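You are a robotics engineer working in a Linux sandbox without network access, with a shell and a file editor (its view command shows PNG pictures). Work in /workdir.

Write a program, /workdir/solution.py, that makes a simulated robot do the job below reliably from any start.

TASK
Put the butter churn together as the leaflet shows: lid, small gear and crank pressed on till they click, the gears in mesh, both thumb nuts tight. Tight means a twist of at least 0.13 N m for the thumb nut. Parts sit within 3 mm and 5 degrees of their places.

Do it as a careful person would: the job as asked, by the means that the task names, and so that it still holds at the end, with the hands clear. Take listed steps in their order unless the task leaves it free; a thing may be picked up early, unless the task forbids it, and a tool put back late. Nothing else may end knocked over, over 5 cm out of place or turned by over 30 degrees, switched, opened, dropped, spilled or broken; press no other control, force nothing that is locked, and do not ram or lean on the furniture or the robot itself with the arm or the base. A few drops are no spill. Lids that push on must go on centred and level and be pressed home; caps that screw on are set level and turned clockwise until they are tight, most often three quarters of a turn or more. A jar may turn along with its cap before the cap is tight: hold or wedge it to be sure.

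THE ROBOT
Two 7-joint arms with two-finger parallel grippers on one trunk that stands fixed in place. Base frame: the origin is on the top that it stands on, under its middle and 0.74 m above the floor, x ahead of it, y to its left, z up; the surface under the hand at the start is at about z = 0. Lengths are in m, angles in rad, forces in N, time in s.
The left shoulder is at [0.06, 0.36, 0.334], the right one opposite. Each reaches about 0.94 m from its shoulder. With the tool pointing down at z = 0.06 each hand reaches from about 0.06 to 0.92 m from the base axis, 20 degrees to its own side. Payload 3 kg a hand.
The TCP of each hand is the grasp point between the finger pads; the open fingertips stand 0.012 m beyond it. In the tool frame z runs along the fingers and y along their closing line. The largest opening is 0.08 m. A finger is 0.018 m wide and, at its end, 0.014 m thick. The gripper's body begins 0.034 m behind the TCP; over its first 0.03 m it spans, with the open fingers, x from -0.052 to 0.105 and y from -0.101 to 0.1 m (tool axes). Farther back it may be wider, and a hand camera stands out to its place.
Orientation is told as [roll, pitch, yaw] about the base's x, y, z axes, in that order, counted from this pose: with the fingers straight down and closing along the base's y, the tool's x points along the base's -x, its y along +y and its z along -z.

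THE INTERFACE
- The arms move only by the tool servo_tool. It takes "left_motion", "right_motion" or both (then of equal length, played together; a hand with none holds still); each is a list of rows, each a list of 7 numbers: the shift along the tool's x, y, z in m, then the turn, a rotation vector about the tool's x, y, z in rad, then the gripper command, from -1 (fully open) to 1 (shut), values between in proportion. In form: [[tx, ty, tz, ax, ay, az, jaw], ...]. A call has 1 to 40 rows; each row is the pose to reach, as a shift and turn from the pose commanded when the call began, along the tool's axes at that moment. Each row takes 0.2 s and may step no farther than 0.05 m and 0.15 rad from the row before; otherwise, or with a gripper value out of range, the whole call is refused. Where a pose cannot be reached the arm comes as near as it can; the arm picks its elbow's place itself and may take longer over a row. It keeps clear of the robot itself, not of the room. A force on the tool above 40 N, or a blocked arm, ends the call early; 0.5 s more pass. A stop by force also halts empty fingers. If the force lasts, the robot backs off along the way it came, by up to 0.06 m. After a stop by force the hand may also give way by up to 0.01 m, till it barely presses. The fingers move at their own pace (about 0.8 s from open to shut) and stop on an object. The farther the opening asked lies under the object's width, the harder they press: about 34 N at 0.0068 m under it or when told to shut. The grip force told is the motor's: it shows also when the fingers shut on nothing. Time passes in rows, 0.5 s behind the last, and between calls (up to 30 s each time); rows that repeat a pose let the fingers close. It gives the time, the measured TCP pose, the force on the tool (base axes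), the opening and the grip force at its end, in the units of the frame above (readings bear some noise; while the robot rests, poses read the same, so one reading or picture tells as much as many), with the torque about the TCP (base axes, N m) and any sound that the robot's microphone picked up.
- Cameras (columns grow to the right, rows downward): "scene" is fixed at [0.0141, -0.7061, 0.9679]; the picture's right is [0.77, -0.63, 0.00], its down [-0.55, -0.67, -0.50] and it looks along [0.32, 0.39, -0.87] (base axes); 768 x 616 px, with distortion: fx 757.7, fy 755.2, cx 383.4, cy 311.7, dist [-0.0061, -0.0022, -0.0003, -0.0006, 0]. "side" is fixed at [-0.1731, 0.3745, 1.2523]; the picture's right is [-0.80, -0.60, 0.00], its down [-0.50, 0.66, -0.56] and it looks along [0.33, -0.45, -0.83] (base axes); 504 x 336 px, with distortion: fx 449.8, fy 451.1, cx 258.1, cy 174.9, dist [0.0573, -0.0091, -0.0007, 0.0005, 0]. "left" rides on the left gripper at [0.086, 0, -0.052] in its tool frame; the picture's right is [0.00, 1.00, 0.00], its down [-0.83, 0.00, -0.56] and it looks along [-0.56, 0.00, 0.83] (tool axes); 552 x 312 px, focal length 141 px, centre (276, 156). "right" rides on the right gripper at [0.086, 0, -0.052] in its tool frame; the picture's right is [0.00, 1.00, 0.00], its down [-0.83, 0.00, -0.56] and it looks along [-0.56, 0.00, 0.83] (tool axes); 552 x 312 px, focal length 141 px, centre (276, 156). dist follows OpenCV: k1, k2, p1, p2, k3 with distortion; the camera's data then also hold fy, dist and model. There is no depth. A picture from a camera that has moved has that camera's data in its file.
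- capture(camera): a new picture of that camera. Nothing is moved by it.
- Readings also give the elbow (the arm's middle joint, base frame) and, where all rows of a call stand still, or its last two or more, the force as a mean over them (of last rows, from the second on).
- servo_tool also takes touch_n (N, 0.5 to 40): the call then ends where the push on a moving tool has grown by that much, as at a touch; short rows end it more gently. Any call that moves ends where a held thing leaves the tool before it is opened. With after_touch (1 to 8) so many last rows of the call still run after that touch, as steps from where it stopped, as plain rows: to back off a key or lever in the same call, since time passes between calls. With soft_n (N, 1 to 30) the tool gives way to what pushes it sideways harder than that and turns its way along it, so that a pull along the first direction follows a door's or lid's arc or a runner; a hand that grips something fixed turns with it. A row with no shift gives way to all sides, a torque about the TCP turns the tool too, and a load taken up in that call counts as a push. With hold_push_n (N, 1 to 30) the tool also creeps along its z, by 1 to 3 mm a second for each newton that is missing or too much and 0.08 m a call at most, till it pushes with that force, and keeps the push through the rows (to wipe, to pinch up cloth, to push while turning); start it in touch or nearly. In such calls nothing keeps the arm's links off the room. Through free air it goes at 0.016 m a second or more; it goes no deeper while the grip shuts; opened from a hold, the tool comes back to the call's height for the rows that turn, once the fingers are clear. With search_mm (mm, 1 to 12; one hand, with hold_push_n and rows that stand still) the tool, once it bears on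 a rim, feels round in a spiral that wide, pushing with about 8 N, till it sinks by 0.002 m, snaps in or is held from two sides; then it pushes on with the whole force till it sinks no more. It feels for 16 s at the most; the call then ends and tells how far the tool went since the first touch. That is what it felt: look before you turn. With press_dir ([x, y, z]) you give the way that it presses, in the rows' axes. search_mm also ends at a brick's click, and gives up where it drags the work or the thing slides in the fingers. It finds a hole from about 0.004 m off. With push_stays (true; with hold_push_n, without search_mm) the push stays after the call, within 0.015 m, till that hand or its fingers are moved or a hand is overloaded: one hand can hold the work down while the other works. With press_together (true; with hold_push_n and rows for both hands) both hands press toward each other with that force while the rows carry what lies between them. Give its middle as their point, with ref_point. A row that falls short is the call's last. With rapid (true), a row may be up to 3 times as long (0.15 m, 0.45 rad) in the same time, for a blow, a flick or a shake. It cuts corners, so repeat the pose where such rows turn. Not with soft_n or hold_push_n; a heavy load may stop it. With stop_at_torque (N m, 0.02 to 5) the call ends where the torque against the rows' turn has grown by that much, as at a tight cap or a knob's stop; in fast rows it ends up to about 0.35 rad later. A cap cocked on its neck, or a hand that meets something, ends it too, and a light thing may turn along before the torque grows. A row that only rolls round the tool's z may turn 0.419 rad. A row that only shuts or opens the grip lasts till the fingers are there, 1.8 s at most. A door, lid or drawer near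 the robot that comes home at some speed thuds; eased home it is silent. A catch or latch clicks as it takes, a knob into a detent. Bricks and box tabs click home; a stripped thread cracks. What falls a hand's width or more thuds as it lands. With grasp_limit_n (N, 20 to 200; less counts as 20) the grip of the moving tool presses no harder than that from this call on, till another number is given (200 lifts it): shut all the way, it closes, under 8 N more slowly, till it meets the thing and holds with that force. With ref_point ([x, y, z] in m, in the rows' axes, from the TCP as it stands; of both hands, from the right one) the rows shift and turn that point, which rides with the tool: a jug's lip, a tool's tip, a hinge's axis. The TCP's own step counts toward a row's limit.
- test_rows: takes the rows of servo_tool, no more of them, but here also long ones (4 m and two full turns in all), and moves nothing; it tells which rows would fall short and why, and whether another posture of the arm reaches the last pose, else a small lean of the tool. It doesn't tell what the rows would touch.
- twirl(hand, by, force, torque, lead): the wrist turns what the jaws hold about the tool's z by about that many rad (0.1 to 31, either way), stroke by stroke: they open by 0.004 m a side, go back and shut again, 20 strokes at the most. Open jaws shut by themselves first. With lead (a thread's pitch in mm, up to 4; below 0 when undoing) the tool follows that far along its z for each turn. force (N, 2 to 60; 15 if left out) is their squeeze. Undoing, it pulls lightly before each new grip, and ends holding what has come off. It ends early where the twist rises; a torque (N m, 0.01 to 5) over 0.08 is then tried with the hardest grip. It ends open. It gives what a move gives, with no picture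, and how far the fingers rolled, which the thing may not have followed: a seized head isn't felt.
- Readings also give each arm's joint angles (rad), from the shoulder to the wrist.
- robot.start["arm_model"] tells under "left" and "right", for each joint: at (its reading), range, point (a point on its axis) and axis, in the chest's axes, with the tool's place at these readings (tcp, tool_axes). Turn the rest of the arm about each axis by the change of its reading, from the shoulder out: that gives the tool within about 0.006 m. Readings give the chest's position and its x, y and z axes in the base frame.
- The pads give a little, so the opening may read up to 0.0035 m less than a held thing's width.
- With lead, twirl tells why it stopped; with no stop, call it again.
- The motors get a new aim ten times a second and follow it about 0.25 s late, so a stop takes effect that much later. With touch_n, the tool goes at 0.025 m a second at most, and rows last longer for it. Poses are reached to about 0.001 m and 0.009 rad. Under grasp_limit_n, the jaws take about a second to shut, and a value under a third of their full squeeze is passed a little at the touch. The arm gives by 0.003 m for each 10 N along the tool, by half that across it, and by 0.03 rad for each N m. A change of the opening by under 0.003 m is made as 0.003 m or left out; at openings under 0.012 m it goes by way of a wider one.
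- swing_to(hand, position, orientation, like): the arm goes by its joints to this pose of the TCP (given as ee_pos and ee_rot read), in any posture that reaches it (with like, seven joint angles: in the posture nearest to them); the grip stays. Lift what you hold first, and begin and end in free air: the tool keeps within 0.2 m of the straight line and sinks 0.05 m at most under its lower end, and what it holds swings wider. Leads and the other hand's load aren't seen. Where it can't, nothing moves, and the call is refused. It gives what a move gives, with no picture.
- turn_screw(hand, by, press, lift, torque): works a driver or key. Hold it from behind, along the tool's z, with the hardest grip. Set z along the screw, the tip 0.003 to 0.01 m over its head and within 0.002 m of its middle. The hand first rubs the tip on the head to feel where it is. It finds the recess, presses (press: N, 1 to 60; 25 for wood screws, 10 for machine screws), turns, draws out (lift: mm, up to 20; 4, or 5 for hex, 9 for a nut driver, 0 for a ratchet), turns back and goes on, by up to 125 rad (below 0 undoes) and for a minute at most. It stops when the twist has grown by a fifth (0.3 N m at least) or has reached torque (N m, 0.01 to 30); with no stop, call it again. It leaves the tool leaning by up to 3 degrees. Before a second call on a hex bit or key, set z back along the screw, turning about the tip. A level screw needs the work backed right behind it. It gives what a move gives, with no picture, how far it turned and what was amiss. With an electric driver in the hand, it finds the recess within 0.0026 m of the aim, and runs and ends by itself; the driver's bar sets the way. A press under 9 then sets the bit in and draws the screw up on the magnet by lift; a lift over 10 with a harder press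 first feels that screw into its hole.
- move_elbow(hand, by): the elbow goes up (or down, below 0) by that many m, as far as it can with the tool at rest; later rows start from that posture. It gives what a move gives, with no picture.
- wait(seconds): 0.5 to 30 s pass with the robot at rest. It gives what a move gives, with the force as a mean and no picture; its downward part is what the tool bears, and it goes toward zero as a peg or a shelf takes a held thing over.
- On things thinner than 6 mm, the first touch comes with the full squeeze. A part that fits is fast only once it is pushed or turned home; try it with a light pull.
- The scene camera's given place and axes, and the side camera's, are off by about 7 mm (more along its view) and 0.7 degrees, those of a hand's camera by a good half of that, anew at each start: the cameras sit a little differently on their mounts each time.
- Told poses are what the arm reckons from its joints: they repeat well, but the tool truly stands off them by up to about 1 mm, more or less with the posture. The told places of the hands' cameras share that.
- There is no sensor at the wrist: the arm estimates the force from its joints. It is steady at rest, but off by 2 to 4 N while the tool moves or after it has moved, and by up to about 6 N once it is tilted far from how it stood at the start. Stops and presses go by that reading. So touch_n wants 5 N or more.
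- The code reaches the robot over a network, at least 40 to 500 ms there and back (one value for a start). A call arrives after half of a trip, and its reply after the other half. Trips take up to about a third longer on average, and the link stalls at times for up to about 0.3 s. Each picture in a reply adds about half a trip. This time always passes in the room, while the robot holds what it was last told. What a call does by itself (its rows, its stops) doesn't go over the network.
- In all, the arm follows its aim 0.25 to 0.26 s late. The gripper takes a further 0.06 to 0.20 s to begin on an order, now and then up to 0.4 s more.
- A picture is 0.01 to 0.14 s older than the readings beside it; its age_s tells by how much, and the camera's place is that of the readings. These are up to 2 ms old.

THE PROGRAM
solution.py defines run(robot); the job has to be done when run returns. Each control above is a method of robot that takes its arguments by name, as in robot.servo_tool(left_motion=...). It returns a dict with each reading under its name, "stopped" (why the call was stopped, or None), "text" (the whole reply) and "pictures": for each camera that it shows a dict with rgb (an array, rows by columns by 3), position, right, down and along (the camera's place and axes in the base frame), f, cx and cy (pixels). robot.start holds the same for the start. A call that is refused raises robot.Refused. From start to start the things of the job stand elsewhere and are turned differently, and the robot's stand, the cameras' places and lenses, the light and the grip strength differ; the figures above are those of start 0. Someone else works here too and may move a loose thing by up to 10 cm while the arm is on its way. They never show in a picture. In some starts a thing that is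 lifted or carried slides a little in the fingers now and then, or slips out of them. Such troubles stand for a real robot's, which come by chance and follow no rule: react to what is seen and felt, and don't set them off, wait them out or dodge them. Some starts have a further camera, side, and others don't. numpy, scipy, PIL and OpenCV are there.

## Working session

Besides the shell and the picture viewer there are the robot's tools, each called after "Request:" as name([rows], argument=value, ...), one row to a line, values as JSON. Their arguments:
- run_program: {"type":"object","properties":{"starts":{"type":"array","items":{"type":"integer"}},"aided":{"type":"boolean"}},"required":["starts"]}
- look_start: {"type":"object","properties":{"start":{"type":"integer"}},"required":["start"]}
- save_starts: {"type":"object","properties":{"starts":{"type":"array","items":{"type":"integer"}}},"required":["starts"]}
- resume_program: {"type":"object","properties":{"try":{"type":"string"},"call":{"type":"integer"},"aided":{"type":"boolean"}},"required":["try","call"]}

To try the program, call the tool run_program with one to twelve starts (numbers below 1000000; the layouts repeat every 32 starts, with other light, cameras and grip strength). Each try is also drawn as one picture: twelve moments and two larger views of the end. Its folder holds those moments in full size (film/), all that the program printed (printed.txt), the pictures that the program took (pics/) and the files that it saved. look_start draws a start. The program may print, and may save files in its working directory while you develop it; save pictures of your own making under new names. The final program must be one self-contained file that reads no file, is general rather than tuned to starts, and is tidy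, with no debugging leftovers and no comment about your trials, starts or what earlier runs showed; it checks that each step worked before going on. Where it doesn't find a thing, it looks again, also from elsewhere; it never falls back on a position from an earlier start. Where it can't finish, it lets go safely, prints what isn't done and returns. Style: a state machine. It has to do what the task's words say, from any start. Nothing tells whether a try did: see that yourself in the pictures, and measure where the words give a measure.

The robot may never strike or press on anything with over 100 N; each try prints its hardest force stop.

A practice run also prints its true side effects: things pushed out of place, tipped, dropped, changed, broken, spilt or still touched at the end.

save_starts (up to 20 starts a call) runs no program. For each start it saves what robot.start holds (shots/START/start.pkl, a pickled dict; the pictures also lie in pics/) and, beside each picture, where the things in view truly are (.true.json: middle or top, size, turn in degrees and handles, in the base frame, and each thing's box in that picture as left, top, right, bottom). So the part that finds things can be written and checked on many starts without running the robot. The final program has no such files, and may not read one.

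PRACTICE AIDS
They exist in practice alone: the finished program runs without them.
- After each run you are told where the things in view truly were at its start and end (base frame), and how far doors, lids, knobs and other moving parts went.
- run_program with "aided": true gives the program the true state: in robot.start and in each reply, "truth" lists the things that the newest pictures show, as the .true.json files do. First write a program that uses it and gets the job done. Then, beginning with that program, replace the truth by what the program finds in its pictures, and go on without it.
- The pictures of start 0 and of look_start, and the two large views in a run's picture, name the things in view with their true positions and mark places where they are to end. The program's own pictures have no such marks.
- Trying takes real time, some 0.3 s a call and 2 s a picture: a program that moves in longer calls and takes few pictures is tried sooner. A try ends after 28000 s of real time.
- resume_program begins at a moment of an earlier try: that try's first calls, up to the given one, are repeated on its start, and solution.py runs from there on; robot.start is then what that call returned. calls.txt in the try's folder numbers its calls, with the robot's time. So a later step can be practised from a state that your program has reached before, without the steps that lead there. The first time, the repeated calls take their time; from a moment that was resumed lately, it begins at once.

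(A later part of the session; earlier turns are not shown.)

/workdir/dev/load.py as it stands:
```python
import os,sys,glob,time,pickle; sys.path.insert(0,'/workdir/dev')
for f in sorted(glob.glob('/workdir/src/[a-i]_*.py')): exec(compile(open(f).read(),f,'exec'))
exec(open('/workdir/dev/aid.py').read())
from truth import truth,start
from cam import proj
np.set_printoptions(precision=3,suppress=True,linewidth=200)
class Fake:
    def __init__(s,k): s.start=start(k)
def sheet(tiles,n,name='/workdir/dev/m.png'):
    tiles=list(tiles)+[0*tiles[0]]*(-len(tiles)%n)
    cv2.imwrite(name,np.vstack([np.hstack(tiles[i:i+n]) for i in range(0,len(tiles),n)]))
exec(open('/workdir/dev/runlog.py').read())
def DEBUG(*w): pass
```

```bash
cd /workdir && cat src/f_plan.py src/g_see.py
```

```text
# ---------------------------------------------------------------- choosing grasps

SPARE = 12 * MM
HOVER = 0.055
LOOK_RISE = 0.016
TRAVEL_HEIGHT = 0.25


@dataclass
class Pick:
    """A way to take a thing; if it is direct, the thing goes straight to its place, else it is set down again."""
    thing: Thing
    grip: Grip
    lane: Lane
    direct: bool = False

    @property
    def hold(self):
        return inverse(self.lane.pose) @ self.thing.pose


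def grasp_pose(thing, grip, yaw, lean):
    """The tool's pose for a grip; a leaning hand stands higher, so that its fingertips go no lower."""
    x, y, z = apply(thing.pose, np.array(grip.point) * MM)
    z = max(z, 9 * MM) + (7.2 * np.cos(lean) + 9.6 * abs(np.sin(lean)) - 7.2) * MM
    return pointing(x, y, z, yaw, lean) @ shift(z=-PAD_MIDDLE)


def grasp_yaws(thing, grip):
    if grip.across is None and abs(thing.pose[2, 2]) > 0.9:
        return ROUND
    line = np.cross(thing.pose[:3, 2], (0, 0, 1)) if grip.across is None else thing.pose[:3, :3] @ grip.across
    return np.arctan2(line[1], line[0]) + np.array([-90, 90]) * DEG if abs(line[2]) < 0.2 else []


def follow(pose, grip, before, after):
    """A planned grasp, carried along with a small move of its thing."""
    point = np.array(grip.point) * MM
    swing = heading(after @ inverse(before)) if grip.across or abs(after[2, 2]) < 0.9 else 0.0
    return shift(*apply(after, point)) @ turn(z=swing) @ shift(*-apply(before, point)) @ pose


def upright_lean(hold):
    """How the hand leans while the thing that it holds stands upright."""
    return np.arctan2(hold[0, 2], -hold[2, 2])


class Planner:
    """Finds an arm and a grasp that put a part in its place, or else set it down where that can be done."""

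    def __init__(self, room):
        self.room = room

    def choose(self, step, things):
        """The best pick for a step. Where room is scarce, the idle arm makes way, and then the margins shrink."""
        for self.room.leeway in (0.0, 3 * MM, 6 * MM):
            for busy in [self.room.churn, *things]:
                for arm in self.room.arms[::-1]:
                    self.room.park(arm, busy.pose[:3, 3])
                pick = self.direct(step, things, self.room.arms) or self.indirect(step, things)
                if pick:
                    return pick
        self.room.barred = []
        raise Trouble(f"no arm can take the {step.kind.name}")

    def picks(self, arm, thing, leans, swivel=0.0):
        """The grasps that the arm can take, best first."""
        found = []
        margin, thing.margin = thing.margin, 0.5 * MM
        for grip in thing.kind.grips[0 if thing.upright else -1:]:
            choices = [(yaw, lean) for yaw in grasp_yaws(thing, grip) for lean in leans]
            if choices:
                poses = [grasp_pose(thing, grip, *choice) for choice in choices]
                height = TRAVEL_HEIGHT + grip.point[2] * MM / 2
                for lane in self.room.lanes(arm, poses, grip.width * MM + SPARE, HOVER, height, swivel):
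                    lane.cost += 2 * abs(choices[lane.index][1])
                    found.append(Pick(thing, grip, lane))
        thing.margin = margin
        return sorted(found, key=lambda pick: pick.lane.cost)

    def direct(self, step, things, arms):
        """The best pick after which a part can go straight to its place."""
        options = []
        for thing, arm in product([thing for thing in things if thing.upright], arms):
            picks = [pick for pick in self.picks(arm, thing, [0.0]) if pick.grip.fits]
            for pick in picks[:1] if picks and picks[0].grip.across is None else picks:
                lane = self.fitting(arm, step, pick.grip, pick.hold)
                if lane:
                    options.append((pick.lane.cost + lane.cost, replace(pick, direct=True)))
        return min(options, key=lambda option: option[0])[1] if options else None

    def indirect(self, step, things):
        """The best pick after which a part can be stood up somewhere better."""
        def cost(pick):
            lean = upright_lean(pick.hold)
            return pick.lane.cost + 12 * max(lean - 55 * DEG, -20 * DEG - lean, 0)

        leans = np.arange(-45, 61, 7.5 if self.room.leeway else 15) * DEG
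        for swivel in (0.0, 0.6, -0.6):
            picks = [pick for thing, arm in product(things, self.room.arms) for pick in self.picks(arm, thing, leans, swivel)]
            for pick in sorted(picks, key=cost)[:6]:
                self.room.things.remove(pick.thing)
                staging = self.staging(pick.lane.arm, step, pick.grip, pick.hold)
                self.room.things.append(pick.thing)
                if staging:
                    return pick
        return None

    def seats(self, step):
        """The poses in which the step's part may go on, each with a cost. The lid keeps its posts from the robot."""
        seat = self.room.churn.pose @ step.pose()
        if step.kind is BRIDGE:
            return [(seat, 0.0)]
        if step.kind is not LID:
            return [(seat @ turn(z=angle), 0.0) for angle in ROUND]
        away = min((seat[:2, 3] - thing.pose[:2, 3] for thing in self.room.fixtures), key=length)
        pin = np.arctan2(away[1], away[0]) - np.pi / 2
        weight = 4.0 if length(away) < 0.3 else 0.5
        return [(shift(*seat[:3, 3]) @ turn(z=pin + angle), weight * (abs(np.sin(angle)) + (np.cos(angle) < 0) / 4))
                for angle in ROUND]

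    def fitting(self, arm, step, grip, hold):
        """The best lane for putting the held part on. A nut needs room for the hand to roll clockwise."""
        seats, costs = zip(*self.seats(step))
        poses = np.array(seats) @ inverse(hold)
        need = (step.entry - step.seat[2]) * MM + LOOK_RISE
        for swivel in (0.0, 0.5, -0.5, 1.0, -1.0):
            lanes = self.room.lanes(arm, poses, grip.width * MM + SPARE, need, TRAVEL_HEIGHT + grip.point[2] * MM, swivel)
            rolls = {lane.index: lane.posture[6] for lane in lanes}
            for lane in lanes:
                lane.cost += costs[lane.index]
                if step.kind is NUT:
                    ahead = [rolls.get((lane.index - k) % len(ROUND), np.inf) for k in range(len(ROUND))]
                    lane.sweep = ROUND[np.argmin([abs(b - a) < 1 for a, b in zip(ahead, ahead[1:] + [np.inf])])]
                    lane.cost += 12 / lane.sweep if lane.sweep > 0.7 else np.inf
            best = min(lanes, key=lambda lane: lane.cost, default=None)
            if best and best.cost < np.inf:
                return best
        return None

    def hemmed_in(self):
        """The parts beside the churn that no hand can get at."""
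        room, leans = self.room, np.arange(-45, 61, 15) * DEG
        near = [thing for thing in room.things if thing.kind.grips and length((thing.centre - room.churn.centre)[:2]) < 0.16]
        return [thing for thing in near if not any(self.picks(arm, thing, leans) for arm in room.arms)]

    def slides(self, arm, thing):
        """Small shifts of the churn, which the arm holds by its lid, away from a thing; those for which there is room."""
        room, churn = self.room, self.room.churn
        ways = sorted(OUTWARDS, key=lambda way: way @ (thing.centre - churn.centre))[:9]
        slides = np.array([shift(*far * way) for far, way in product((0.018, 0.026, 0.034), ways)])
        wall = apply(churn.pose, np.vstack([0.064 * OUTWARDS + (0, 0, z) for z in (0.005, 0.03, 0.06, 0.13)]))
        postures, good = arm.chain.solve(slides @ arm.pose, arm.posture)
        room.things.remove(churn)
        good &= room.clearance(arm, postures, arm.grip.width * MM + SPARE) > 0
        for other in room.things + room.fixtures:
            good &= [other.kind.distance(other.pose, apply(slide, wall)).min() > 0 for slide in slides]
        room.things.append(churn)
        return slides[good]

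    def way_out(self, arm):
        """The least slide of the churn that frees the parts beside it; None if none is needed or none will do."""
        churn, found = self.room.churn, None
        kind, pose = churn.kind, churn.pose
        churn.kind, self.room.leeway = churn_after(len(STEPS) - 1), 0.0
        for thing in self.hemmed_in()[:1]:
            for slide in self.slides(arm, thing):
                churn.pose = slide @ pose
                if not self.hemmed_in():
                    found = slide
                    break
        churn.kind, churn.pose = kind, pose
        return found

    def can_fit(self, arm, step):
        thing = Thing(step.kind, np.eye(4))
        return any(self.fitting(arm, step, grip, inverse(grasp_pose(thing, grip, yaw, 0.0)))
                   for grip in step.kind.grips if grip.fits for yaw in grasp_yaws(thing, grip)[:2])

    def spots(self, arms, needed):
        """Places on the table with that much room round them and within easy reach of the arms, best first."""
        table = self.room.table
        size = table.kind.bounds.high - 0.1
        spots = apply(table.pose, grid(np.arange(-size[0], size[0], 0.02), np.arange(-size[1], size[1], 0.02), [0.0]))
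        free = np.full(len(spots), 0.11)
        for thing in self.room.things + self.room.fixtures:
            tall = apply(thing.pose, thing.kind.bounds.high)[2] > 0.05
            free = np.minimum(free, thing.kind.distance(thing.pose, spots + (0, 0, 0.01), 0.2) + (0 if tall else 0.02))
        strain = np.max([np.abs(length(spots - arm.chain.foot[:3, 3]) - 0.52) for arm in arms], 0)
        costs = 0.3 * np.maximum(strain - 0.1, 0) + 2 * np.maximum(strain - 0.2, 0) - free
        costs[(free < needed) | (spots[:, 0] < 0.15)] = np.inf
        found = []
        while costs.min() < np.inf and len(found) < 8:
            found.append(spots[costs.argmin()])
            costs[length(spots - found[-1]) < 0.07] = np.inf
        return found

    def staging(self, arm, step, grip, hold):
        """A lane for setting the held part down, as nearly upright as may be, where it can be taken for its step."""
        kind, lean = step.kind, upright_lean(hold)
        nearest = np.clip(lean, -45 * DEG, 75 * DEG) - lean
        tips = [0.0] if -20 * DEG < lean < 45 * DEG else nearest - np.sign(lean) * np.arange(0, 40, 7.5) * DEG
        needed = min(length((kind.bounds.high - kind.middle)[:2]) + 0.03, 0.09)
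        for fitter in sorted(self.room.arms, key=lambda other: other is not arm):
            for spot in self.spots([arm, fitter], needed) if self.can_fit(fitter, step) else ():
                choices = [(shift(*spot) @ turn(z=yaw) @ shift(*-kind.middle[:2]), tip) for yaw in ROUND for tip in tips]
                poses = [stand @ inverse(hold) @ turn(y=tip) for stand, tip in choices]
                poses = [kind.lowering(pose @ hold) @ pose for pose in poses]
                lanes = self.room.lanes(arm, poses, grip.width * MM + SPARE, HOVER, TRAVEL_HEIGHT)
                lanes.sort(key=lambda lane: lane.cost + 8 * abs(choices[lane.index][1]))
                for lane in lanes[:5 if kind.symmetry else 1]:
                    self.room.things.append(Thing(kind, choices[lane.index][0]))
                    pick = self.direct(step, self.room.things[-1:], [fitter])
                    self.room.things.pop()
                    if pick:
                        return lane
        return None


# ---------------------------------------------------------------- pictures

# Bounds on warmth, greenness and lightness.
COLOURS = {"table": [(-1, 0.16), (-0.05, 0.05), (-0.8, 1)], "glass": [(-0.2, 0.4), (0.027, 0.14), (-0.8, 1)],
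           "pale": [(0.18, 0.7), (-0.08, 0.05), (-0.5, 2)], "steel": [(0.14, 0.7), (-0.1, 0.05), (-1.2, 2)],
           "wood": [(0.55, 1.4), (-0.01, 0.14), (-1.2, 2)], "brass": [(0.7, 4), (0.03, 1), (-2, 2)],
           "red": [(0.5, 4), (-2, -0.2), (-2, 1)], "green": [(0, 0.8), (0.07, 1), (-1.6, 0.1)],
           "black": [(-1, 0.6), (-0.12, 0.08), (-5, -1)]}
COLOUR_BLUR = (0.1, 0.03, 0.2)


class View:
    """A picture and the pose of its camera: x to the right, y down, z along its view."""

    def __init__(self, picture, room, arm=None):
        self.rgb, self.arm = picture["rgb"], arm
        self.evidences = {}
        self.bodies = room.fixtures + [each.body(each.posture, each.gap) for each in room.arms]
        self.size = np.array(self.rgb.shape[1::-1])
        self.focal = np.array([picture["f"], picture.get("fy", picture["f"])])
        self.centre = np.array([picture["cx"], picture["cy"]])
        self.warp = picture.get("dist", [0.0])[0]
        self.told = shift(*picture["position"])
        self.told[:3, :3] = np.array([picture["right"], picture["down"], picture["along"]]).T
        if arm:
            self.tool, self.gap, self.seat = arm.pose, arm.gap, inverse(arm.pose) @ self.told
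            self.load = [Thing(arm.load.kind, arm.pose @ arm.hold)] if arm.load else []
            self.bodies += self.load

    @property
    def pose(self):
        """A hand's camera sits a little off its told place; the arm knows by how much."""
        return self.tool @ self.arm.mount @ self.seat if self.arm else self.told

    def project(self, points):
        """Pixels; those of points far outside the picture lie outside it too."""
        local = apply(inverse(self.pose), points)
        flat = local[..., :2] / np.maximum(local[..., 2:], 1e-4)
        if self.warp:
            flat *= 1 + self.warp * np.minimum(length(flat), 1)[..., None] ** 2
        return self.centre + self.focal * flat

    def shows(self, pixels, border=2):
        return np.all((pixels > border) & (pixels < self.size - border), -1)

    def sample(self, image, pixels):
        """Values of an image that covers the picture, at any scale; zero outside it."""
        places = np.clip(pixels * image.shape[1] / self.size[0] - 0.5, -9, 9000).astype(np.float32)
        return cv2.remap(image, places, None, cv2.INTER_LINEAR)

    def covered(self, things):
        """A small image that is one where the things show, or nearly."""
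        pixels = grid(*(np.arange(1.5, side, 3) for side in self.size[::-1]))[:, ::-1]
        rays = unit(np.c_[(pixels - self.centre) / self.focal, np.ones(len(pixels))] @ self.pose[:3, :3].T)
        hit = np.zeros(len(rays), bool)
        for thing in things:
            hit |= np.isfinite(thing.kind.hit(thing.pose, self.pose[:3, 3], rays))
        return cv2.dilate(hit.reshape(round(self.size[1] / 3), -1).astype(np.float32), np.ones((3, 3)))

    @cached_property
    def free(self):
        """A small image that is one where the robot does not show."""
        return 1 - self.covered(self.bodies)

    def colour(self, name):
        """An image of how well each pixel keeps within that colour's bounds."""
        within = [np.minimum(tone - low, high - tone) / blur for tone, (low, high), blur in zip(self.tones, COLOURS[name], COLOUR_BLUR)]
        return np.clip(0.5 + np.min(within, 0), 0, 1)

    def evidence(self, name):
        """An image that is one where that colour shows and minus one where the bare table does."""
        if name not in self.evidences:
            colour = self.colour(name)
            self.evidences[name] = colour - (1 - colour) * (1 if name == "table" else self.colour("table"))
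        return self.evidences[name]

    @cached_property
    def slopes(self):
        """The products xx, xy and yy of the colours' gradients, at twice the picture's size."""
        mixed = cv2.transform(self.rgb.astype(np.float32), np.array([[0.3, 0.45, 0.25], [0.8, 0, -0.8], [-0.6, 1.2, -0.6]]))
        large = cv2.GaussianBlur(cv2.resize(mixed, None, fx=2, fy=2, interpolation=cv2.INTER_CUBIC), (0, 0), 0.9)
        x, y = (cv2.Sobel(large, cv2.CV_32F, *order, scale=0.25) for order in ((1, 0), (0, 1)))
        return np.dstack([(x * x).sum(2), (x * y).sum(2), (y * y).sum(2)])

    @cached_property
    def tones(self):
        """Warmth, greenness and lightness, as logarithms and counted from the table's, which is the coldest colour."""
        red, green, blue = np.log(cv2.GaussianBlur(self.rgb.astype(np.float32), (0, 0), 0.6) + 8).transpose(2, 0, 1)
        tones = np.dstack([red - blue, green - (red + blue) / 2, (red + green + blue) / 3])
        free = cv2.resize(self.free, tuple(self.size)) > 0.9
        lit = tones[free & (tones[..., 2] > np.log(60)) & (self.rgb.max(2) < 250)]
        return cv2.split(tones - np.median(lit[lit[:, 0] < np.percentile(lit[:, 0], 8) + 0.12], 0))


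# ---------------------------------------------------------------- fitting a model's edges to pictures

class Edges:
    """Points on a model's edges, each with its direction, in a view. The model may move about a pivot."""

    def __init__(self, view, lines, pivot, weight=1.0):
        pixels = view.project(lines[:, :3])
        lines, pixels = lines[view.shows(pixels)], pixels[view.shows(pixels)]
        self.view, self.pivot = view, pivot
        self.points = apply(inverse(pivot), lines[:, :3])
        along = view.project(lines[:, :3] + MM * lines[:, 3:]) - pixels
        self.normals = unit(along)[:, ::-1] * (1, -1)
        self.weights = weight * np.minimum(length(along), 1)

    def pixels(self, moves):
        turns = Rotation.from_rotvec(moves[:, 3:]).as_matrix()
        return self.view.project(apply(self.pivot, self.points @ turns.transpose(0, 2, 1) + moves[:, None, :3]))

    def sharpness(self, moves):
        """For each move and point, by how much the picture changes more across the edge than along it."""
        xx, xy, yy = self.view.sample(self.view.slopes, self.pixels(moves)).transpose(2, 0, 1)
        x, y = self.normals.T
        across = np.maximum(xx * x * x + 2 * xy * x * y + yy * y * y, 0)
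        return np.log1p(np.sqrt(across) / 5) - 0.6 * np.log1p(np.sqrt(np.maximum(xx + yy - across, 0)) / 5)


def align(sights, spans):
    """The move about the pivot, of at most the spans (shifts, then turns), that puts the edges where the pictures have them.

    The search runs along axes scaled to shift the edges by a pixel: over a whole grid first, then ever finer.
    Also gives how sharp the pictures are along the edges then.
    """
    sights = [edges for edges in sights if len(edges.points)]
    if sum(edges.weights.sum() for edges in sights) < 8:
        return np.eye(4), 0.0
    weights = unit(np.concatenate([edges.weights for edges in sights]) ** 0.5) ** 2
    basis = np.diag(spans)[np.array(spans) > 0]
    rates = np.hstack([((edges.pixels(0.01 * basis) - edges.pixels(0 * basis)) * edges.normals).sum(2) for edges in sights])
    squares, axes = np.linalg.eigh(1e4 * rates * weights @ rates.T)
    reaches = np.sqrt(squares + 0.2)

    def sharpness(trials):
        return np.hstack([edges.sharpness(trials @ basis) for edges in sights])

    def best_of(trials):
        trials = trials[np.abs(trials).max(1) <= 1]
        scores = np.concatenate([sharpness(part) @ weights for part in np.array_split(trials, len(trials) // 500 + 1)])
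        return trials[np.argmax(scores - 0.06 * (trials ** 2).sum(1))]

    step = max(0.7, 2 * (np.prod(reaches[reaches > 1]) / 6000) ** (1 / max((reaches > 1).sum(), 1)))
    best = best_of(grid(*[np.arange(-(1.3 * reach // step), 1.3 * reach // step + 1) for reach in reaches]) * step / reaches @ axes.T)
    around = np.vstack([np.zeros(len(basis)), np.eye(len(basis)), -np.eye(len(basis))]) / reaches @ axes.T
    for step in np.repeat([0.6, 0.3, 0.15, 0.07, 0.03], 1 + len(basis)):
        best = best_of(best + step * around)
    move = best @ basis
    return shift(*move[:3]) @ turn(*move[3:]), sharpness(best[None])[0] @ weights


def outline(view, thing, others=()):
    """Points and directions along those edges of a thing that neither it, nor the hand, nor the others hide."""
    eye = view.pose[:3, 3]
    step = max(length(thing.pose[:3, 3] - eye) / 90, thing.kind.bounds.high.max() / 100)
    lines = np.vstack([row for solid in thing.kind.solids for row in solid.outline(apply(inverse(thing.pose), eye), step)])
    lines = np.c_[apply(thing.pose, lines[:, :3]), lines[:, 3:] @ thing.pose[:3, :3].T]
    rays = lines[:, :3] - eye
    hand = Thing(Shape(Balls(hand_spheres(view.gap) + (0, 0, 0, 1.5 * MM))), view.tool)
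    depths = [other.kind.hit(other.pose, eye, unit(rays), opaque=True) for other in (thing, hand, *others)]
    return lines[np.min(depths, 0) > length(rays) - 2 * MM]


def finger_edges(view):
    """The edges of the pads, the fingers and the palm that the hand's own camera sees."""
    corners = [[(10, 1, 8.3), (10, 8.7, 8.3), (10, 8.7, -4.5), (-10.9, 8.7, -4.5), (-10.9, 1, -4.5)],
               [(9.2, 14.2, 8.4), (9.2, 14.2, -5.9)], [(9.2, 15.3, -6.1), (10.4, 25.1, -22.3), (10.4, 25.1, -31.3)]]
    finger = np.vstack([_line(a, b, 0.8)[1:-1] for chain in corners for a, b in zip(chain, chain[1:])])
    finger = finger * (MM, MM, MM, 1, 1, 1) + (0, view.gap / 2, 0, 0, 0, 0)
    palm = _line(MM * np.array([19.5, -85, -35.2]), MM * np.array([19.5, 85, -35.2]), 6 * MM)
    lines = np.vstack([finger, finger * (1, -1, 1, 1, -1, 1), palm])
    return np.c_[apply(view.tool, lines[:, :3]), lines[:, 3:] @ view.tool[:3, :3].T]
```

```bash
cd /workdir && cat src/h_find.py; cat dev/logger.py dev/mk.sh
```

```text
# ---------------------------------------------------------------- finding things

def cells_of(table, pitch):
    """Points all over the table, as rows and columns."""
    xs, ys = (np.arange(-half, half, pitch) for half in table.kind.bounds.high[:2])
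    return apply(table.pose, grid(xs, ys, [0.0])).reshape(len(xs), len(ys), 3)


def find_table(views, arms):
    """The smallest rectangle round the arms' feet and the largest patch of the table's colour; its x runs across it."""
    cells = cells_of(Thing(Shape(Block((-1300, 1300), (-1300, 1300), (0, 0))), np.eye(4)), 0.01)
    votes = 0
    for view in views:
        pixels = view.project(cells)
        steep = length(cells - view.pose[:3, 3]) < 4 * view.pose[2, 3]
        votes += steep * view.sample(view.free, pixels) * (view.sample(view.colour("table"), pixels) - 0.3)
    _, labels, stats, _ = cv2.connectedComponentsWithStats(cv2.morphologyEx(np.uint8(votes > 0.2), cv2.MORPH_OPEN, np.ones((5, 5))))
    if len(stats) < 2:
        raise Trouble("the table was not found")
    feet = [arm.chain.foot[:2, 3] + 0.07 * OUTWARDS[:, :2] for arm in arms]
    middle, sides, angle = cv2.minAreaRect(np.float32(np.vstack([cells[labels == 1 + stats[1:, 4].argmax(), :2], *feet])))
    yaw = wrap(2 * (angle + 90 * (sides[0] > sides[1])) * DEG) / 2
    depth, width = np.sort(sides) / 2 / MM
    return Thing(Shape(Block((-depth, depth), (-width, width), (-30, 0))), shift(*middle) @ turn(z=yaw))


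def flat_moves(xs, ys, yaws, about=(0.0, 0.0)):
    return np.array([shift(*np.add(about, (x, y))) @ turn(z=yaw) @ shift(*np.negative(about)) for x, y, yaw in product(xs, ys, yaws)])


class Search:
    """Looks for one kind of thing by its colours, in those parts of the views that nothing else accounts for.

    The table's wooden border and what lies behind it can mislead, so that strip is searched only if asked for.
    """

    def __init__(self, kind, views, table, others, border=False):
        self.kind, self.views, self.table, self.others = kind, views, table, others
        self.masks = [self.mask(view, border) for view in views]

    def mask(self, view, border):
        def top(inset, height):
            x, y = self.table.kind.bounds.high[:2] / MM - inset
            slab = Thing(Shape(Block((-x, x), (-y, y), (-1, height))), self.table.pose)
            return cv2.resize(view.covered([slab]), tuple(view.size))

        area = 1 if self.kind is LEAFLET else top(30, 0)
        if border:
            area = np.maximum(area, top(-5, 25) * (1 - view.colour("wood")))
        return area * cv2.resize(view.free * (1 - view.covered(self.others)), tuple(view.size))

    def votes(self, points, colour):
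        """For each point, the evidence of all views, and how well they see it."""
        votes = weights = 0
        for view, mask in zip(self.views, self.masks):
            pixels = view.project(points)
            weight = view.sample(mask, pixels) * np.minimum(0.4 / length(points - view.pose[:3, 3]), 1) ** 3
            votes, weights = votes + weight * view.sample(view.evidence(colour), pixels), weights + weight
        return np.array([votes / (weights + 0.15), weights])

    def likeness(self, pose, moves):
        """How well the colours bear out the pose after each move (at best one), and how well it is seen there."""
        def votes(points, colour):
            return self.votes(points @ moves[:, :3, :3].transpose(0, 2, 1) + moves[:, None, :3, 3], colour)

        inside = np.concatenate([votes(apply(pose, points), colour) for colour, points in self.kind.samples.items()], 2).mean(2)
        rim = Thing(self.kind, pose).rim()
        rim += OUTWARDS * (8 * MM + np.ptp(rim, axis=0).max() / 15)
        rim[:, 2] = apply(pose, self.kind.solids[0].corners())[:, 2].min()
        return 0.7 * inside[0] + 0.3 * votes(rim, "table")[0].mean(1), inside[1]

    def candidates(self, rest, near=None):
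        """Likely poses, each with its likeness. The search begins at patches of the first solid's colour."""
        solid = self.kind.solids[0]
        anchor, size = (solid.low + solid.high) / 2, np.median(solid.high - solid.low)
        raised = (0, 0, apply(rest, anchor)[2])
        pitch = np.clip(size / 10, 3 * MM, 15 * MM)
        cells = cells_of(self.table, pitch)
        allowed = length(cells - near) < 0.2 if near is not None else np.ones(cells.shape[:2], bool)
        for other in self.others:
            allowed[allowed] = np.any(cells[allowed] @ OUTWARDS.T > (other.rim() * OUTWARDS).sum(1) + 0.016, 1)
        votes = self.votes(cells + raised, solid.colour)[0]
        patches = cv2.GaussianBlur(votes, (0, 0), size / pitch / 4) - 0.3 * cv2.GaussianBlur(votes, (0, 0), size / pitch)
        symmetry = self.kind.symmetry if abs(rest[2, 2]) > 0.99 else 1
        yaws = ROUND[:len(ROUND) // symmetry] if symmetry else [0.0]
        if self.kind is LEAFLET:
            rest, yaws = turn(z=heading(self.table.pose) - np.pi / 2) @ rest, [0.0]
        steps = np.array([0, -1, 1])
        found = []
        while len(found) < 5 and patches[allowed].max(initial=-1) > 0:
            seed = cells[allowed][patches[allowed].argmax()]
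            allowed &= length(cells - seed) > size
            pose = shift(*(seed - apply(rest, anchor))[:2]) @ rest
            for scale, turns in ((2, yaws), (2, [0]), (2, [0]), (1, [0]), (0.5, yaws), (1, 5 * DEG * steps), (0.5, 2 * DEG * steps)):
                moves = flat_moves(steps * scale * pitch, steps * scale * pitch, turns, apply(pose, anchor)[:2])
                scores = self.likeness(pose, moves)[0]
                pose = moves[scores.argmax()] @ pose
            found.append((scores.max(), Thing(self.kind, pose)))
        return found

    def best(self, near=None):
        """Poses of the likeliest such thing, each with its likeness: one for each way that it may rest there."""
        found = [self.candidates(rest, near) for rest in self.kind.rests]
        top, place = max(((score, thing.centre) for pairs in found for score, thing in pairs), key=first, default=(0, 0))
        size = length(self.kind.bounds.high - self.kind.bounds.low) / 2
        found = [[(score, thing.pose) for score, thing in pairs
                  if score > max(top - 0.25, 0.3) and length(thing.centre - place) < size] for pairs in found]
        return [max(pairs, key=first) for pairs in found if pairs]


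class Eyes:
    """Takes the pictures and keeps the room's picture of things up to date."""

    SEEN = 0.62
    CLEARLY = 1.05
    BY_COLOUR = 0.5
    UPRIGHT = 0.12
    AS_IT_STOOD = 0.1

    def __init__(self, robot, room):
        self.robot, self.room = robot, room
        arms = {arm.name: arm for arm in room.arms}
        self.first = [View(picture, room, arms.get(name)) for name, picture in robot.start["pictures"].items()]
        self.views = []

    def look(self, arm):
        return View(self.robot.capture(camera=arm.name)["pictures"][arm.name], self.room, arm)

    def tour(self, arm, enough):
        """Takes the arm's camera from one best next place to another, while there is enough left to see."""
        room = self.room
        cells = cells_of(room.table, 0.025).reshape(1, -1, 3)
        wanted = (length(cells[0] - arm.chain.foot[:3, 3]) < 0.85) & (cells[0, :, 1] * np.sign(arm.chain.foot[1, 3]) > -0.1)

        def worth(view, points, free):
            return view.sample(free, view.project(points)) * np.clip(0.2 / ((points - view.pose[:3, 3]) ** 2).sum(-1) - 0.3, 0, 1)

        postures = arm.chain.all_round((0.34, 0.48, 0.62), [0.32], ROUND[::4])
        postures = postures[(arm.chain.tool(postures)[:, 0, 3] > 0.15) & (room.clearance(arm, postures, 0.08) > 0.02)]
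        if not len(postures):
            return
        model = next(view for view in self.first if view.arm is arm)
        gains = 1 - np.exp(-worth(model, np.array([apply(model.tool @ inverse(pose), cells[0]) for pose in arm.chain.tool(postures)]),
                                  1 - model.covered([Thing(Shape(Balls(hand_spheres(0.08))), model.tool)])))
        while True:
            seen = sum(worth(view, cells, view.free * (1 - view.covered(room.things + room.fixtures)))[0] for view in self.views)
            news = gains @ (wanted * np.exp(-seen)) * 0.025 ** 2
            if news.max() < enough:
                return
            best = np.argmax(news / (4 + np.abs(postures - arm.posture).max(1)))
            gains[length(postures - postures[best]) < 0.8] = 0
            room.travel(arm, postures[best])
            self.views.append(self.look(arm))
            room.table = find_table(self.first + self.views, room.arms)

    def sights(self, thing, views, pivot=None, most=400):
        """The thing's edges in the views; they move about the pivot or, without one, with each view's hand."""
        others = [other for other in self.room.things if other is not thing]
        sights = []
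        for view in views:
            lines = outline(view, thing, others + view.load)
            lines = lines[::len(lines) * len(views) // most + 1]
            sights.append(Edges(view, lines, view.tool if pivot is None else pivot, min(0.3 / length(thing.pose[:3, 3] - view.pose[:3, 3]), 1) ** 2))
        return sights

    def sharpen(self, thing, views, reach, swing=8 * DEG):
        """Slides and turns a thing on the table till its edges fit, and tells how well they do.

        The edges of glass are faint, so they count for more, provided that much of them shows.
        """
        pivot = shift(*thing.centre)
        turns = thing.kind.symmetry or not thing.upright
        sights = self.sights(thing, views, pivot)
        move, score = align(sights, [reach, reach, 0, 0, 0, swing if turns else 0])
        thing.pose = pivot @ move @ inverse(pivot) @ thing.pose
        shown = max(len(edges.points) for edges in sights) * len(views) / 200
        return score * (1.4 * min(shown, 1) if "glass" in thing.kind.samples else 1)

    def calibrate(self, arm, spans, things=()):
        """Finds how the hand's camera sits, from the fingers and from things whose places are known."""
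        views = [view for view in self.first + self.views if view.arm is arm]
        sights = [Edges(view, finger_edges(view)[k % 3::3], view.tool, 2 / len(views)) for k, view in enumerate(views)]
        for thing in things:
            sights += self.sights(thing, views[1:], most=120)
        arm.mount = inverse(align(sights, spans)[0]) @ arm.mount

    def find(self, kinds):
        """Fills the room with those kinds of things that the survey's views show; returns the kinds that they don't."""
        room, missing = self.room, list(kinds)
        known, room.things = room.things, []
        for thing in known:
            if thing.kind in missing and self.still_there(thing):
                room.things.append(thing)
                missing.remove(thing.kind)
        brass = []
        for kind in list(missing):
            thing = Thing(kind, np.eye(4))
            found = self.search(thing, self.views).best() or self.search(thing, self.views, border=True).best()
            if found:
                self.polish(thing, self.views, found)
                room.things.append(thing)
                missing.remove(kind)
                brass += [thing] * (kind in (NUT, SMALL_GEAR))
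        self.sort_out(brass)
        return missing

    def still_there(self, thing):
        score = self.sharpen(thing, self.views, 6 * MM)
        likeness = self.search(thing, self.views).likeness(thing.pose, np.eye(4)[None])[0][0]
        return score + self.BY_COLOUR * likeness > self.CLEARLY

    def sort_out(self, brass):
        """The small gear and the thumb nuts have one colour; the gear is the one whose edges say so most."""
        gear = next((thing for thing in brass if thing.kind is SMALL_GEAR), None)
        if gear and len(brass) > 1:
            for thing in brass:
                thing.pose = shift(*thing.centre[:2])
            likeliest = max(brass, key=lambda thing: self.gear_like(thing, self.views))
            gear.kind, likeliest.kind = likeliest.kind, SMALL_GEAR

    def doubt(self, thing, view):
        """If a small gear that could not be taken looks like a thumb nut from close by, the likeliest nut is the gear."""
        nuts = [other for other in self.room.things if other.kind is NUT]
        if nuts and thing.kind is SMALL_GEAR and thing.upright and self.gear_like(thing, [view]) < 0:
            max(nuts, key=lambda nut: self.gear_like(nut, self.views)).kind, thing.kind = SMALL_GEAR, NUT

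    def polish(self, thing, views, starts, reach=None):
        """Fits the edges of a thing from several poses, each with its likeness, and keeps the likeliest fit.

        Colours tell little about how a lid is turned, or which way round a small part lies on its side.
        """
        size = length(thing.kind.bounds.high - thing.kind.bounds.low)
        fits = []
        for likeness, thing.pose in starts:
            lid = thing.upright and "pale" in thing.kind.samples and not reach
            turns = ROUND if lid else [0, np.pi] if size < 0.05 and abs(thing.pose[2, 2]) < 0.99 else [0]
            self.sharpen(thing, views, reach or max(8 * MM, size / 10))
            for thing.pose in [thing.turned(angle) for angle in turns]:
                score = self.sharpen(thing, views, 3 * MM if lid else 8 * MM)
                fits.append((score + self.BY_COLOUR * likeness + self.UPRIGHT * thing.upright, score, thing.pose))
        DEBUG("polish", thing.kind.name, str([(round(np.arccos(f[2][2, 2].clip(-1, 1)) / DEG), round(float(f[1]), 2), round(float(f[0]), 2)) for f in sorted(fits, key=first)[::-1][:4]]))
        _, score, thing.pose = max(fits, key=first)
        return score

    def gear_like(self, thing, views):
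        """By how much an upright brass part's edges are more like the small gear's than a thumb nut's."""
        kind, pose, scores = thing.kind, thing.pose, []
        for thing.kind in (SMALL_GEAR, NUT):
            scores.append(self.sharpen(thing, views, 4 * MM))
            thing.pose = pose
        thing.kind = kind
        return scores[0] - scores[1]

    def survey(self, kinds):
        """Looks the table over, more closely if something is missing, and returns the kinds that stay missing."""
        room = self.room
        room.floor, self.views = LEAFLET_HEIGHT, []
        for enough in (0.04, 0.025):
            for arm in room.arms[::-1]:
                self.tour(arm, enough)
                self.calibrate(arm, [0.011] * 3 + [0] * 3)
            missing = self.find(kinds)
            if not missing:
                break
        for _ in range(2):
            for arm in room.arms[::-1]:
                self.calibrate(arm, [0.002] * 3 + [0.012] * 3, room.things)
            for thing in room.things:
                self.sharpen(thing, self.views, 4 * MM, 3 * DEG)
        room.floor = 0.0
        return missing

    def search(self, thing, views, border=False):
        others = [other for other in self.room.things if other is not thing]
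        return Search(thing.kind, views, self.room.table, others, border)

    def locate(self, thing, view):
        """Fits a thing as it stood or, if that fits better, as its colours show it now. Tells how far it has moved."""
        before = thing.pose
        score = self.sharpen(thing, [view], 8 * MM)
        fits = [(score + self.AS_IT_STOOD * (1 + thing.revisions) + self.UPRIGHT * thing.upright, score, thing.pose)]
        others = [pair for pair in self.search(thing, [view]).best(thing.centre) if thing.way_from(pair[1]) > 6 * MM]
        if others:
            score = self.polish(thing, [view], others)
            fits.append((score + self.UPRIGHT * thing.upright, score, thing.pose))
        _, score, thing.pose = max(fits, key=first)
        DEBUG("locate", thing.kind.name, [round(f[1], 2) for f in fits], thing.pose, round(np.arccos(thing.pose[2, 2].clip(-1, 1)) / DEG))
        if score < self.SEEN:
            raise Trouble(f"the {thing.kind.name} is not to be seen where it was")
        thing.revisions += thing.pose[:3, 2] @ before[:3, 2] < 0.7
        return thing.way_from(before)

    def review(self, arm, target):
        """Looks whether the target and the things round it are still in their places, and follows those that are not."""
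        view = self.look(arm)
        if arm.load:
            self.measure_hold(arm, view)
        moves = [self.locate(target, view)] if target else []
        for thing in self.room.things:
            if thing is not target and thing.kind is not LEAFLET:
                likeness, seen = self.search(thing, [view]).likeness(thing.pose, flat_moves(*[(0, -4 * MM, 4 * MM)] * 2, [0]))
                if seen[0] > 0.6 and likeness.max() < -0.1:
                    DEBUG("gone", thing.kind.name, round(likeness.max(), 2))
                    moves.append(self.locate(thing, view))
        return max(moves, default=0) < 8 * MM

    def measure_hold(self, arm, view):
        """Finds how the part sits in the fingers. Its height and tilt stay as they were unless it has clearly slid."""
        thing, pivot = view.load[0], view.tool @ shift(z=PAD_MIDDLE)
        sights = [Edges(view, outline(view, thing), pivot)]
        roll = 5 * DEG * bool(thing.kind.symmetry or not thing.upright)
        (move, score), (slid, better) = (align(sights, [6 * MM, 1.5 * MM, rise, 0, tilt, roll])
                                         for rise, tilt in ((0, 0), (8 * MM, 15 * DEG)))
        DEBUG("hold", round(score, 2), round(better, 2), (move[:3, 3] / MM).round(1), (slid[:3, 3] / MM).round(1), (rotvec(slid) / DEG).round())
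        if max(score, better) < self.SEEN:
            raise Trouble(f"the {thing.kind.name} does not show in the fingers as it should")
        thing.pose = pivot @ (slid if better > score + 0.15 else move) @ inverse(pivot) @ thing.pose
        arm.hold = inverse(view.tool) @ thing.pose

    def height_of(self, part, view):
        """How high above its place on the churn a part shows, or None if it doesn't show there."""
        move, score = align(self.sights(part, [view], part.pose), [MM, MM, 0.02, 0, 0, 8 * DEG * bool(part.kind.symmetry)])
        DEBUG("height", round(score, 2), (move[:3, 3] / MM).round(1))
        return move[2, 3] if score > self.SEEN else None


# ---- development only
import pickle as _pk, time as _tm, traceback as _tb
class _Log:
    def __init__(s, robot):
        s.r = robot; s.start = robot.start; s.Refused = robot.Refused; s.n = 0; s.t = 0; s.truth = robot.start.get("truth")
        s.f = open("log.pkl", "wb"); s.put("start", {}, robot.start)
    def put(s, name, kw, r):
        r = dict(r); s.t = r.get("t", s.t); s.truth = r.get("truth") or s.truth
        r["pictures"] = {k: {**p, "rgb": cv2.imencode(".png", p["rgb"])[1]} for k, p in r.get("pictures", {}).items()}
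        _pk.dump((s.n, name, kw, r), s.f); s.f.flush()
    def note(s, *what):
        _pk.dump((s.n, "note", {}, what), s.f); s.f.flush()
    def __getattr__(s, name):
        def call(**kw):
            r = getattr(s.r, name)(**kw); s.n += 1; s.put(name, kw, r); return r
        return call
def DEBUG(*what):
    LOG.note(round(LOG.t), *[w for w in what if not isinstance(w, View)])
Job.MOST_TROUBLES = 8
_run = run
def run(robot):
    global LOG
    LOG = _Log(robot); t0 = _tm.time(); c0 = _tm.process_time()
    try: _run(LOG)
    except Exception: print("CRASH", [(f.name, f.lineno) for f in _tb.extract_tb(__import__("sys").exc_info()[2])][-3:], _tb.format_exc().splitlines()[-1][:200])
    print(f"[calls {LOG.n} sim {LOG.t:.0f} real {_tm.time()-t0:.0f} cpu {_tm.process_time()-c0:.0f}]")
cd /workdir; cat src/[a-i]_*.py dev/logger.py > solution.py; python -m pyflakes solution.py 2>/dev/null || python -c "import ast;ast.parse(open('solution.py').read())"
```

```bash
cd /workdir && export OMP_NUM_THREADS=1 && timeout 500 python -u dev/sim.py 5 2>&1 | tail -20; cat dev/sim.py | head -120
```

```text
5: The butter churn is put together.
   calls 517 sim 737 cpu 115
exec(open('/workdir/dev/load.py').read())
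import show
RGB={'pale':(200,190,185),'steel':(170,170,175),'wood':(205,155,105),'brass':(190,135,35),'red':(165,25,30),'green':(60,90,65),'black':(22,24,28),None:(150,140,120)}
class Sim:
    class Refused(Exception): pass
    def __init__(s,k,events=()):
        s.start=dict(start(k)); s.A={n:Arm(s,n) for n in ('left','right')}; s.T=[true_thing(t) for t in truth(k)]; s.t=0; s.n=0; s.events=dict(events); s.lifts=0
        cx,cy,yaw,hx,hy=pickle.load(open('/workdir/dev/tables.pkl','rb'))[k]; s.table=Thing(Shape(Block((-hx/MM,hx/MM),(-hy/MM,hy/MM),(-30,0))),shift(cx,cy)@turn(z=yaw))
        s.seat={n:inverse(a.pose)@View(s.start['pictures'][n],Room(list(s.A.values())),a).told for n,a in s.A.items()}; s.held={n:None for n in s.A}; s.on=[]; s.prog={}; s.jar=[t for t in s.T if t.kind is JAR][0]; s.heard=''; s.tw=0; s.warned=set()
        for a in s.A.values(): a.pose=a.chain.tool(a.posture)[0]
    def reply(s,stopped=None):
        s.n+=1; r={'stopped':stopped,'text':s.heard,'t':s.t}; s.heard=''
        for n,a in s.A.items(): r.update({n+'_ee_pos':a.pose[:3,3],n+'_ee_rot':Rotation.from_matrix((a.pose@DOWN)[:3,:3]).as_euler('xyz'),n+'_joint angles':a.posture,n+'_finger_gap':a.gap,n+'_wrist_force':[0,0,0],n+'_moment':[0,0,s.tw]})
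        s.tw=0; return r
    def put(s,n,q):
        a=s.A[n]; a.posture=q; a.pose=a.chain.tool(q)[0]; h=s.held[n]
        if h: h[0].pose=a.pose@h[1]
        c,r=a.chain.spheres(q,hand_spheres(a.gap))
        for t in s.T:
            d=(t.kind.distance(t.pose,c[0],0.1)-r).min()
            if not(h and h[0] is t) and d<-0.003 and t not in s.warned: s.warned.add(t); print(f' [HIT {t.kind.name} {d*1e3:.0f} c{s.n}]',end='')
    def swing_to(s,hand,like,**k):
        a=s.A[hand]; s.t+=0.7+np.abs(like-a.posture).max()/0.7
        for q in np.linspace(a.posture,like,8): s.put(hand,q)
        h=s.held[hand]
        if h and s.events.get(s.lifts):
            ev=s.events.pop(s.lifts); print(f' [{ev[0]} {h[0].kind.name}]',end='')
            if ev[0]=='drop':
                h[0].pose=shift(*h[2][:2,3]+(0.015,0.01))@turn(z=1.0)@h[0].kind.rests[min(ev[1],len(h[0].kind.rests)-1)]; s.held[hand]=None; a.gap=0
            if ev[0]=='slide': s.held[hand]=(h[0],shift(ev[1],0,ev[2])@h[1],h[2]); s.put(hand,a.posture)
        return s.reply()
    def support(s,th):
        p=th.pose[:3,3]; d=length(p[:2]-s.jar.pose[:2,3])
        if d>0.06 and th.kind is not CRANK or d>0.045: return p[2]-min((apply(th.pose,v)[:,2].min() for v in th.kind.samples.values()))+0.002 if not th.upright else 0,None
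        st=STEPS[len([t for t in s.on if t is not th])]; lid=[t for t in s.T if t.kind is LID][0]; base=shift(*s.jar.pose[:3,3])@turn(z=heading(lid.pose))
        e=length((base@st.pose())[:2,3]-p[:2])
        return ((st.seat[2]+st.thread*(1-min(s.prog.get(th,0),38)/38))*MM,st) if e<0.002 else (st.entry*MM,None)
    def servo_tool(s,touch_n=None,stop_at_torque=None,**k):
        n='left' if 'left_motion' in k else 'right'; a=s.A[n]; P=a.pose; last=np.zeros(6); rows=k[n+'_motion']; s.t+=0.7
        assert 1<=len(rows)<=40
        for row in map(np.array,rows):
            d=row[:6]-last; last=row[:6]; s.t+=0.2
            assert length(d[:3])<=0.05 and length(d[3:])<=(0.419 if length(d[:5])<1e-9 else 0.15),d
            T=P@shift(*row[:3])@turn(*row[3:6]); h=s.held[n]; stop=None; want=(1-row[6])*0.04
            if h and want>a.gap:
                z,st=s.support(h[0]); s.held[n]=None
                if st: s.on+=[h[0]]*(h[0] not in s.on)
                else: h[0].pose=shift(*h[0].pose[:2,3])@turn(z=heading(h[0].pose))@(np.eye(4) if h[0].pose[2,2]>0.85 else h[0].kind.rests[1])
                h=None
            if not h:
                a.gap=want
                for t in s.T:
                    for g in getattr(t.kind,'grips',()):
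                        off=apply(inverse(a.pose)@t.pose,np.array(g.point)*MM)-(0,0,PAD_MIDDLE)
                        if want<g.width*MM and length(off)<0.009 and (g.across is None or abs((a.pose[:3,1]@t.pose[:3,:3])@g.across)>0.9):
                            a.gap=g.width*MM; s.held[n]=(t,shift(y=-off[1])@inverse(a.pose)@t.pose,t.pose); s.lifts+=t not in s.on
            elif T[2,3]<a.pose[2,3]+1e-4:
                z,st=s.support(h[0]); foot=(T@h[1])[2,3]
                if foot<z:
                    T=shift(z=z-foot)@T; stop='touch' if touch_n else None
                    if st and st.clicks and (touch_n or 0)>20: s.heard='heard: snap'
                if st and st.thread and d[5]>0:
                    s.prog[h[0]]=s.prog.get(h[0],0)+d[5]
                    if s.prog[h[0]]>38: s.tw=0.25; stop='torque' if stop_at_torque else None
            q,ok=a.chain.solve(T[None],a.posture)
            if ok[0] and abs(q[0,6]-a.posture[6])<1: s.put(n,q[0])
            if stop: return s.reply(stop)
        return s.reply()
    def capture(s,camera):
        a=s.A[camera]; C=a.pose@s.seat[camera]; p=dict(s.start['pictures'][camera]); o=C[:3,3]; s.t+=0.3
        p.update(position=o,right=C[:3,0],down=C[:3,1],along=C[:3,2])
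        px=grid(np.arange(312)+.5,np.arange(552)+.5)[:,::-1]; rays=unit(np.c_[(px-(p['cx'],p['cy']))/p['f'],np.ones(len(px))]@C[:3,:3].T)
        im=np.where(np.isfinite(s.table.kind.hit(s.table.pose,o,rays))[:,None],(110,135,160),(150,100,60)).astype(float); best=np.full(len(px),np.inf); glass=[]
        for th in s.T:
            oo=apply(inverse(th.pose),o); rr=rays@th.pose[:3,:3]; e,l=_slab(oo,rr,th.kind.bounds.low,th.kind.bounds.high); idx=np.flatnonzero(e.max(1)<=l.min(1))
            for j,so in enumerate(th.kind.solids):
                d=so.hit(oo,rr[idx])-(1e-5 if so.colour is None else 0)
                if so.colour=='glass': glass.append((idx,d)); continue
                k=d<best[idx]; top=(oo+rr[idx[k]]*d[k,None])[:,2]>so.high[2]-1e-4; best[idx[k]]=d[k]
                im[idx[k]]=np.where(top,1,0.7 if th.kind is not LEAFLET else 1)[:,None]*(1-0.2*(j%3))*RGB[so.colour]*(0.3 if so.colour is None else 1)
        for idx,d in glass: im[idx[d<best[idx]]]*=(0.9,0.955,0.9)
        p['rgb']=np.uint8(np.clip(cv2.GaussianBlur(im.reshape(312,552,3),(0,0),0.6),0,255)); s.n+=1; s.last=p['rgb']
        return {'pictures':{camera:p}}
Eyes.calibrate=lambda *a,**k:None
if __name__=='__main__':
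  for k in map(int,sys.argv[1].split(',')):
    rb=Sim(k,eval(sys.argv[2]) if len(sys.argv)>2 else ()); t0=time.time(); print(k,end=': ')
    Eyes.SEEN=0.4; Eyes.UPRIGHT=float(os.environ.get("U",1.2))
    def DEBUG(*w):
        if os.environ.get('V') and (w[0] in os.environ['V'].split(',') or os.environ['V']=='1'): print(round(time.time()-t0),' '.join(show.fmt(x) for x in w if not isinstance(x,View)),end='; ',flush=True)
    try: run(rb)
    finally: cv2.imwrite('/workdir/dev/m.png',rb.last[...,::-1])
    print(f'   calls {rb.n} sim {rb.t:.0f} cpu {time.time()-t0:.0f}',flush=True)
```

```bash
cd /workdir && bash dev/mk.sh && tail -5 solution.py
```

```text
    global LOG
    LOG = _Log(robot); t0 = _tm.time(); c0 = _tm.process_time()
    try: _run(LOG)
    except Exception: print("CRASH", [(f.name, f.lineno) for f in _tb.extract_tb(__import__("sys").exc_info()[2])][-3:], _tb.format_exc().splitlines()[-1][:200])
    print(f"[calls {LOG.n} sim {LOG.t:.0f} real {_tm.time()-t0:.0f} cpu {_tm.process_time()-c0:.0f}]")
```

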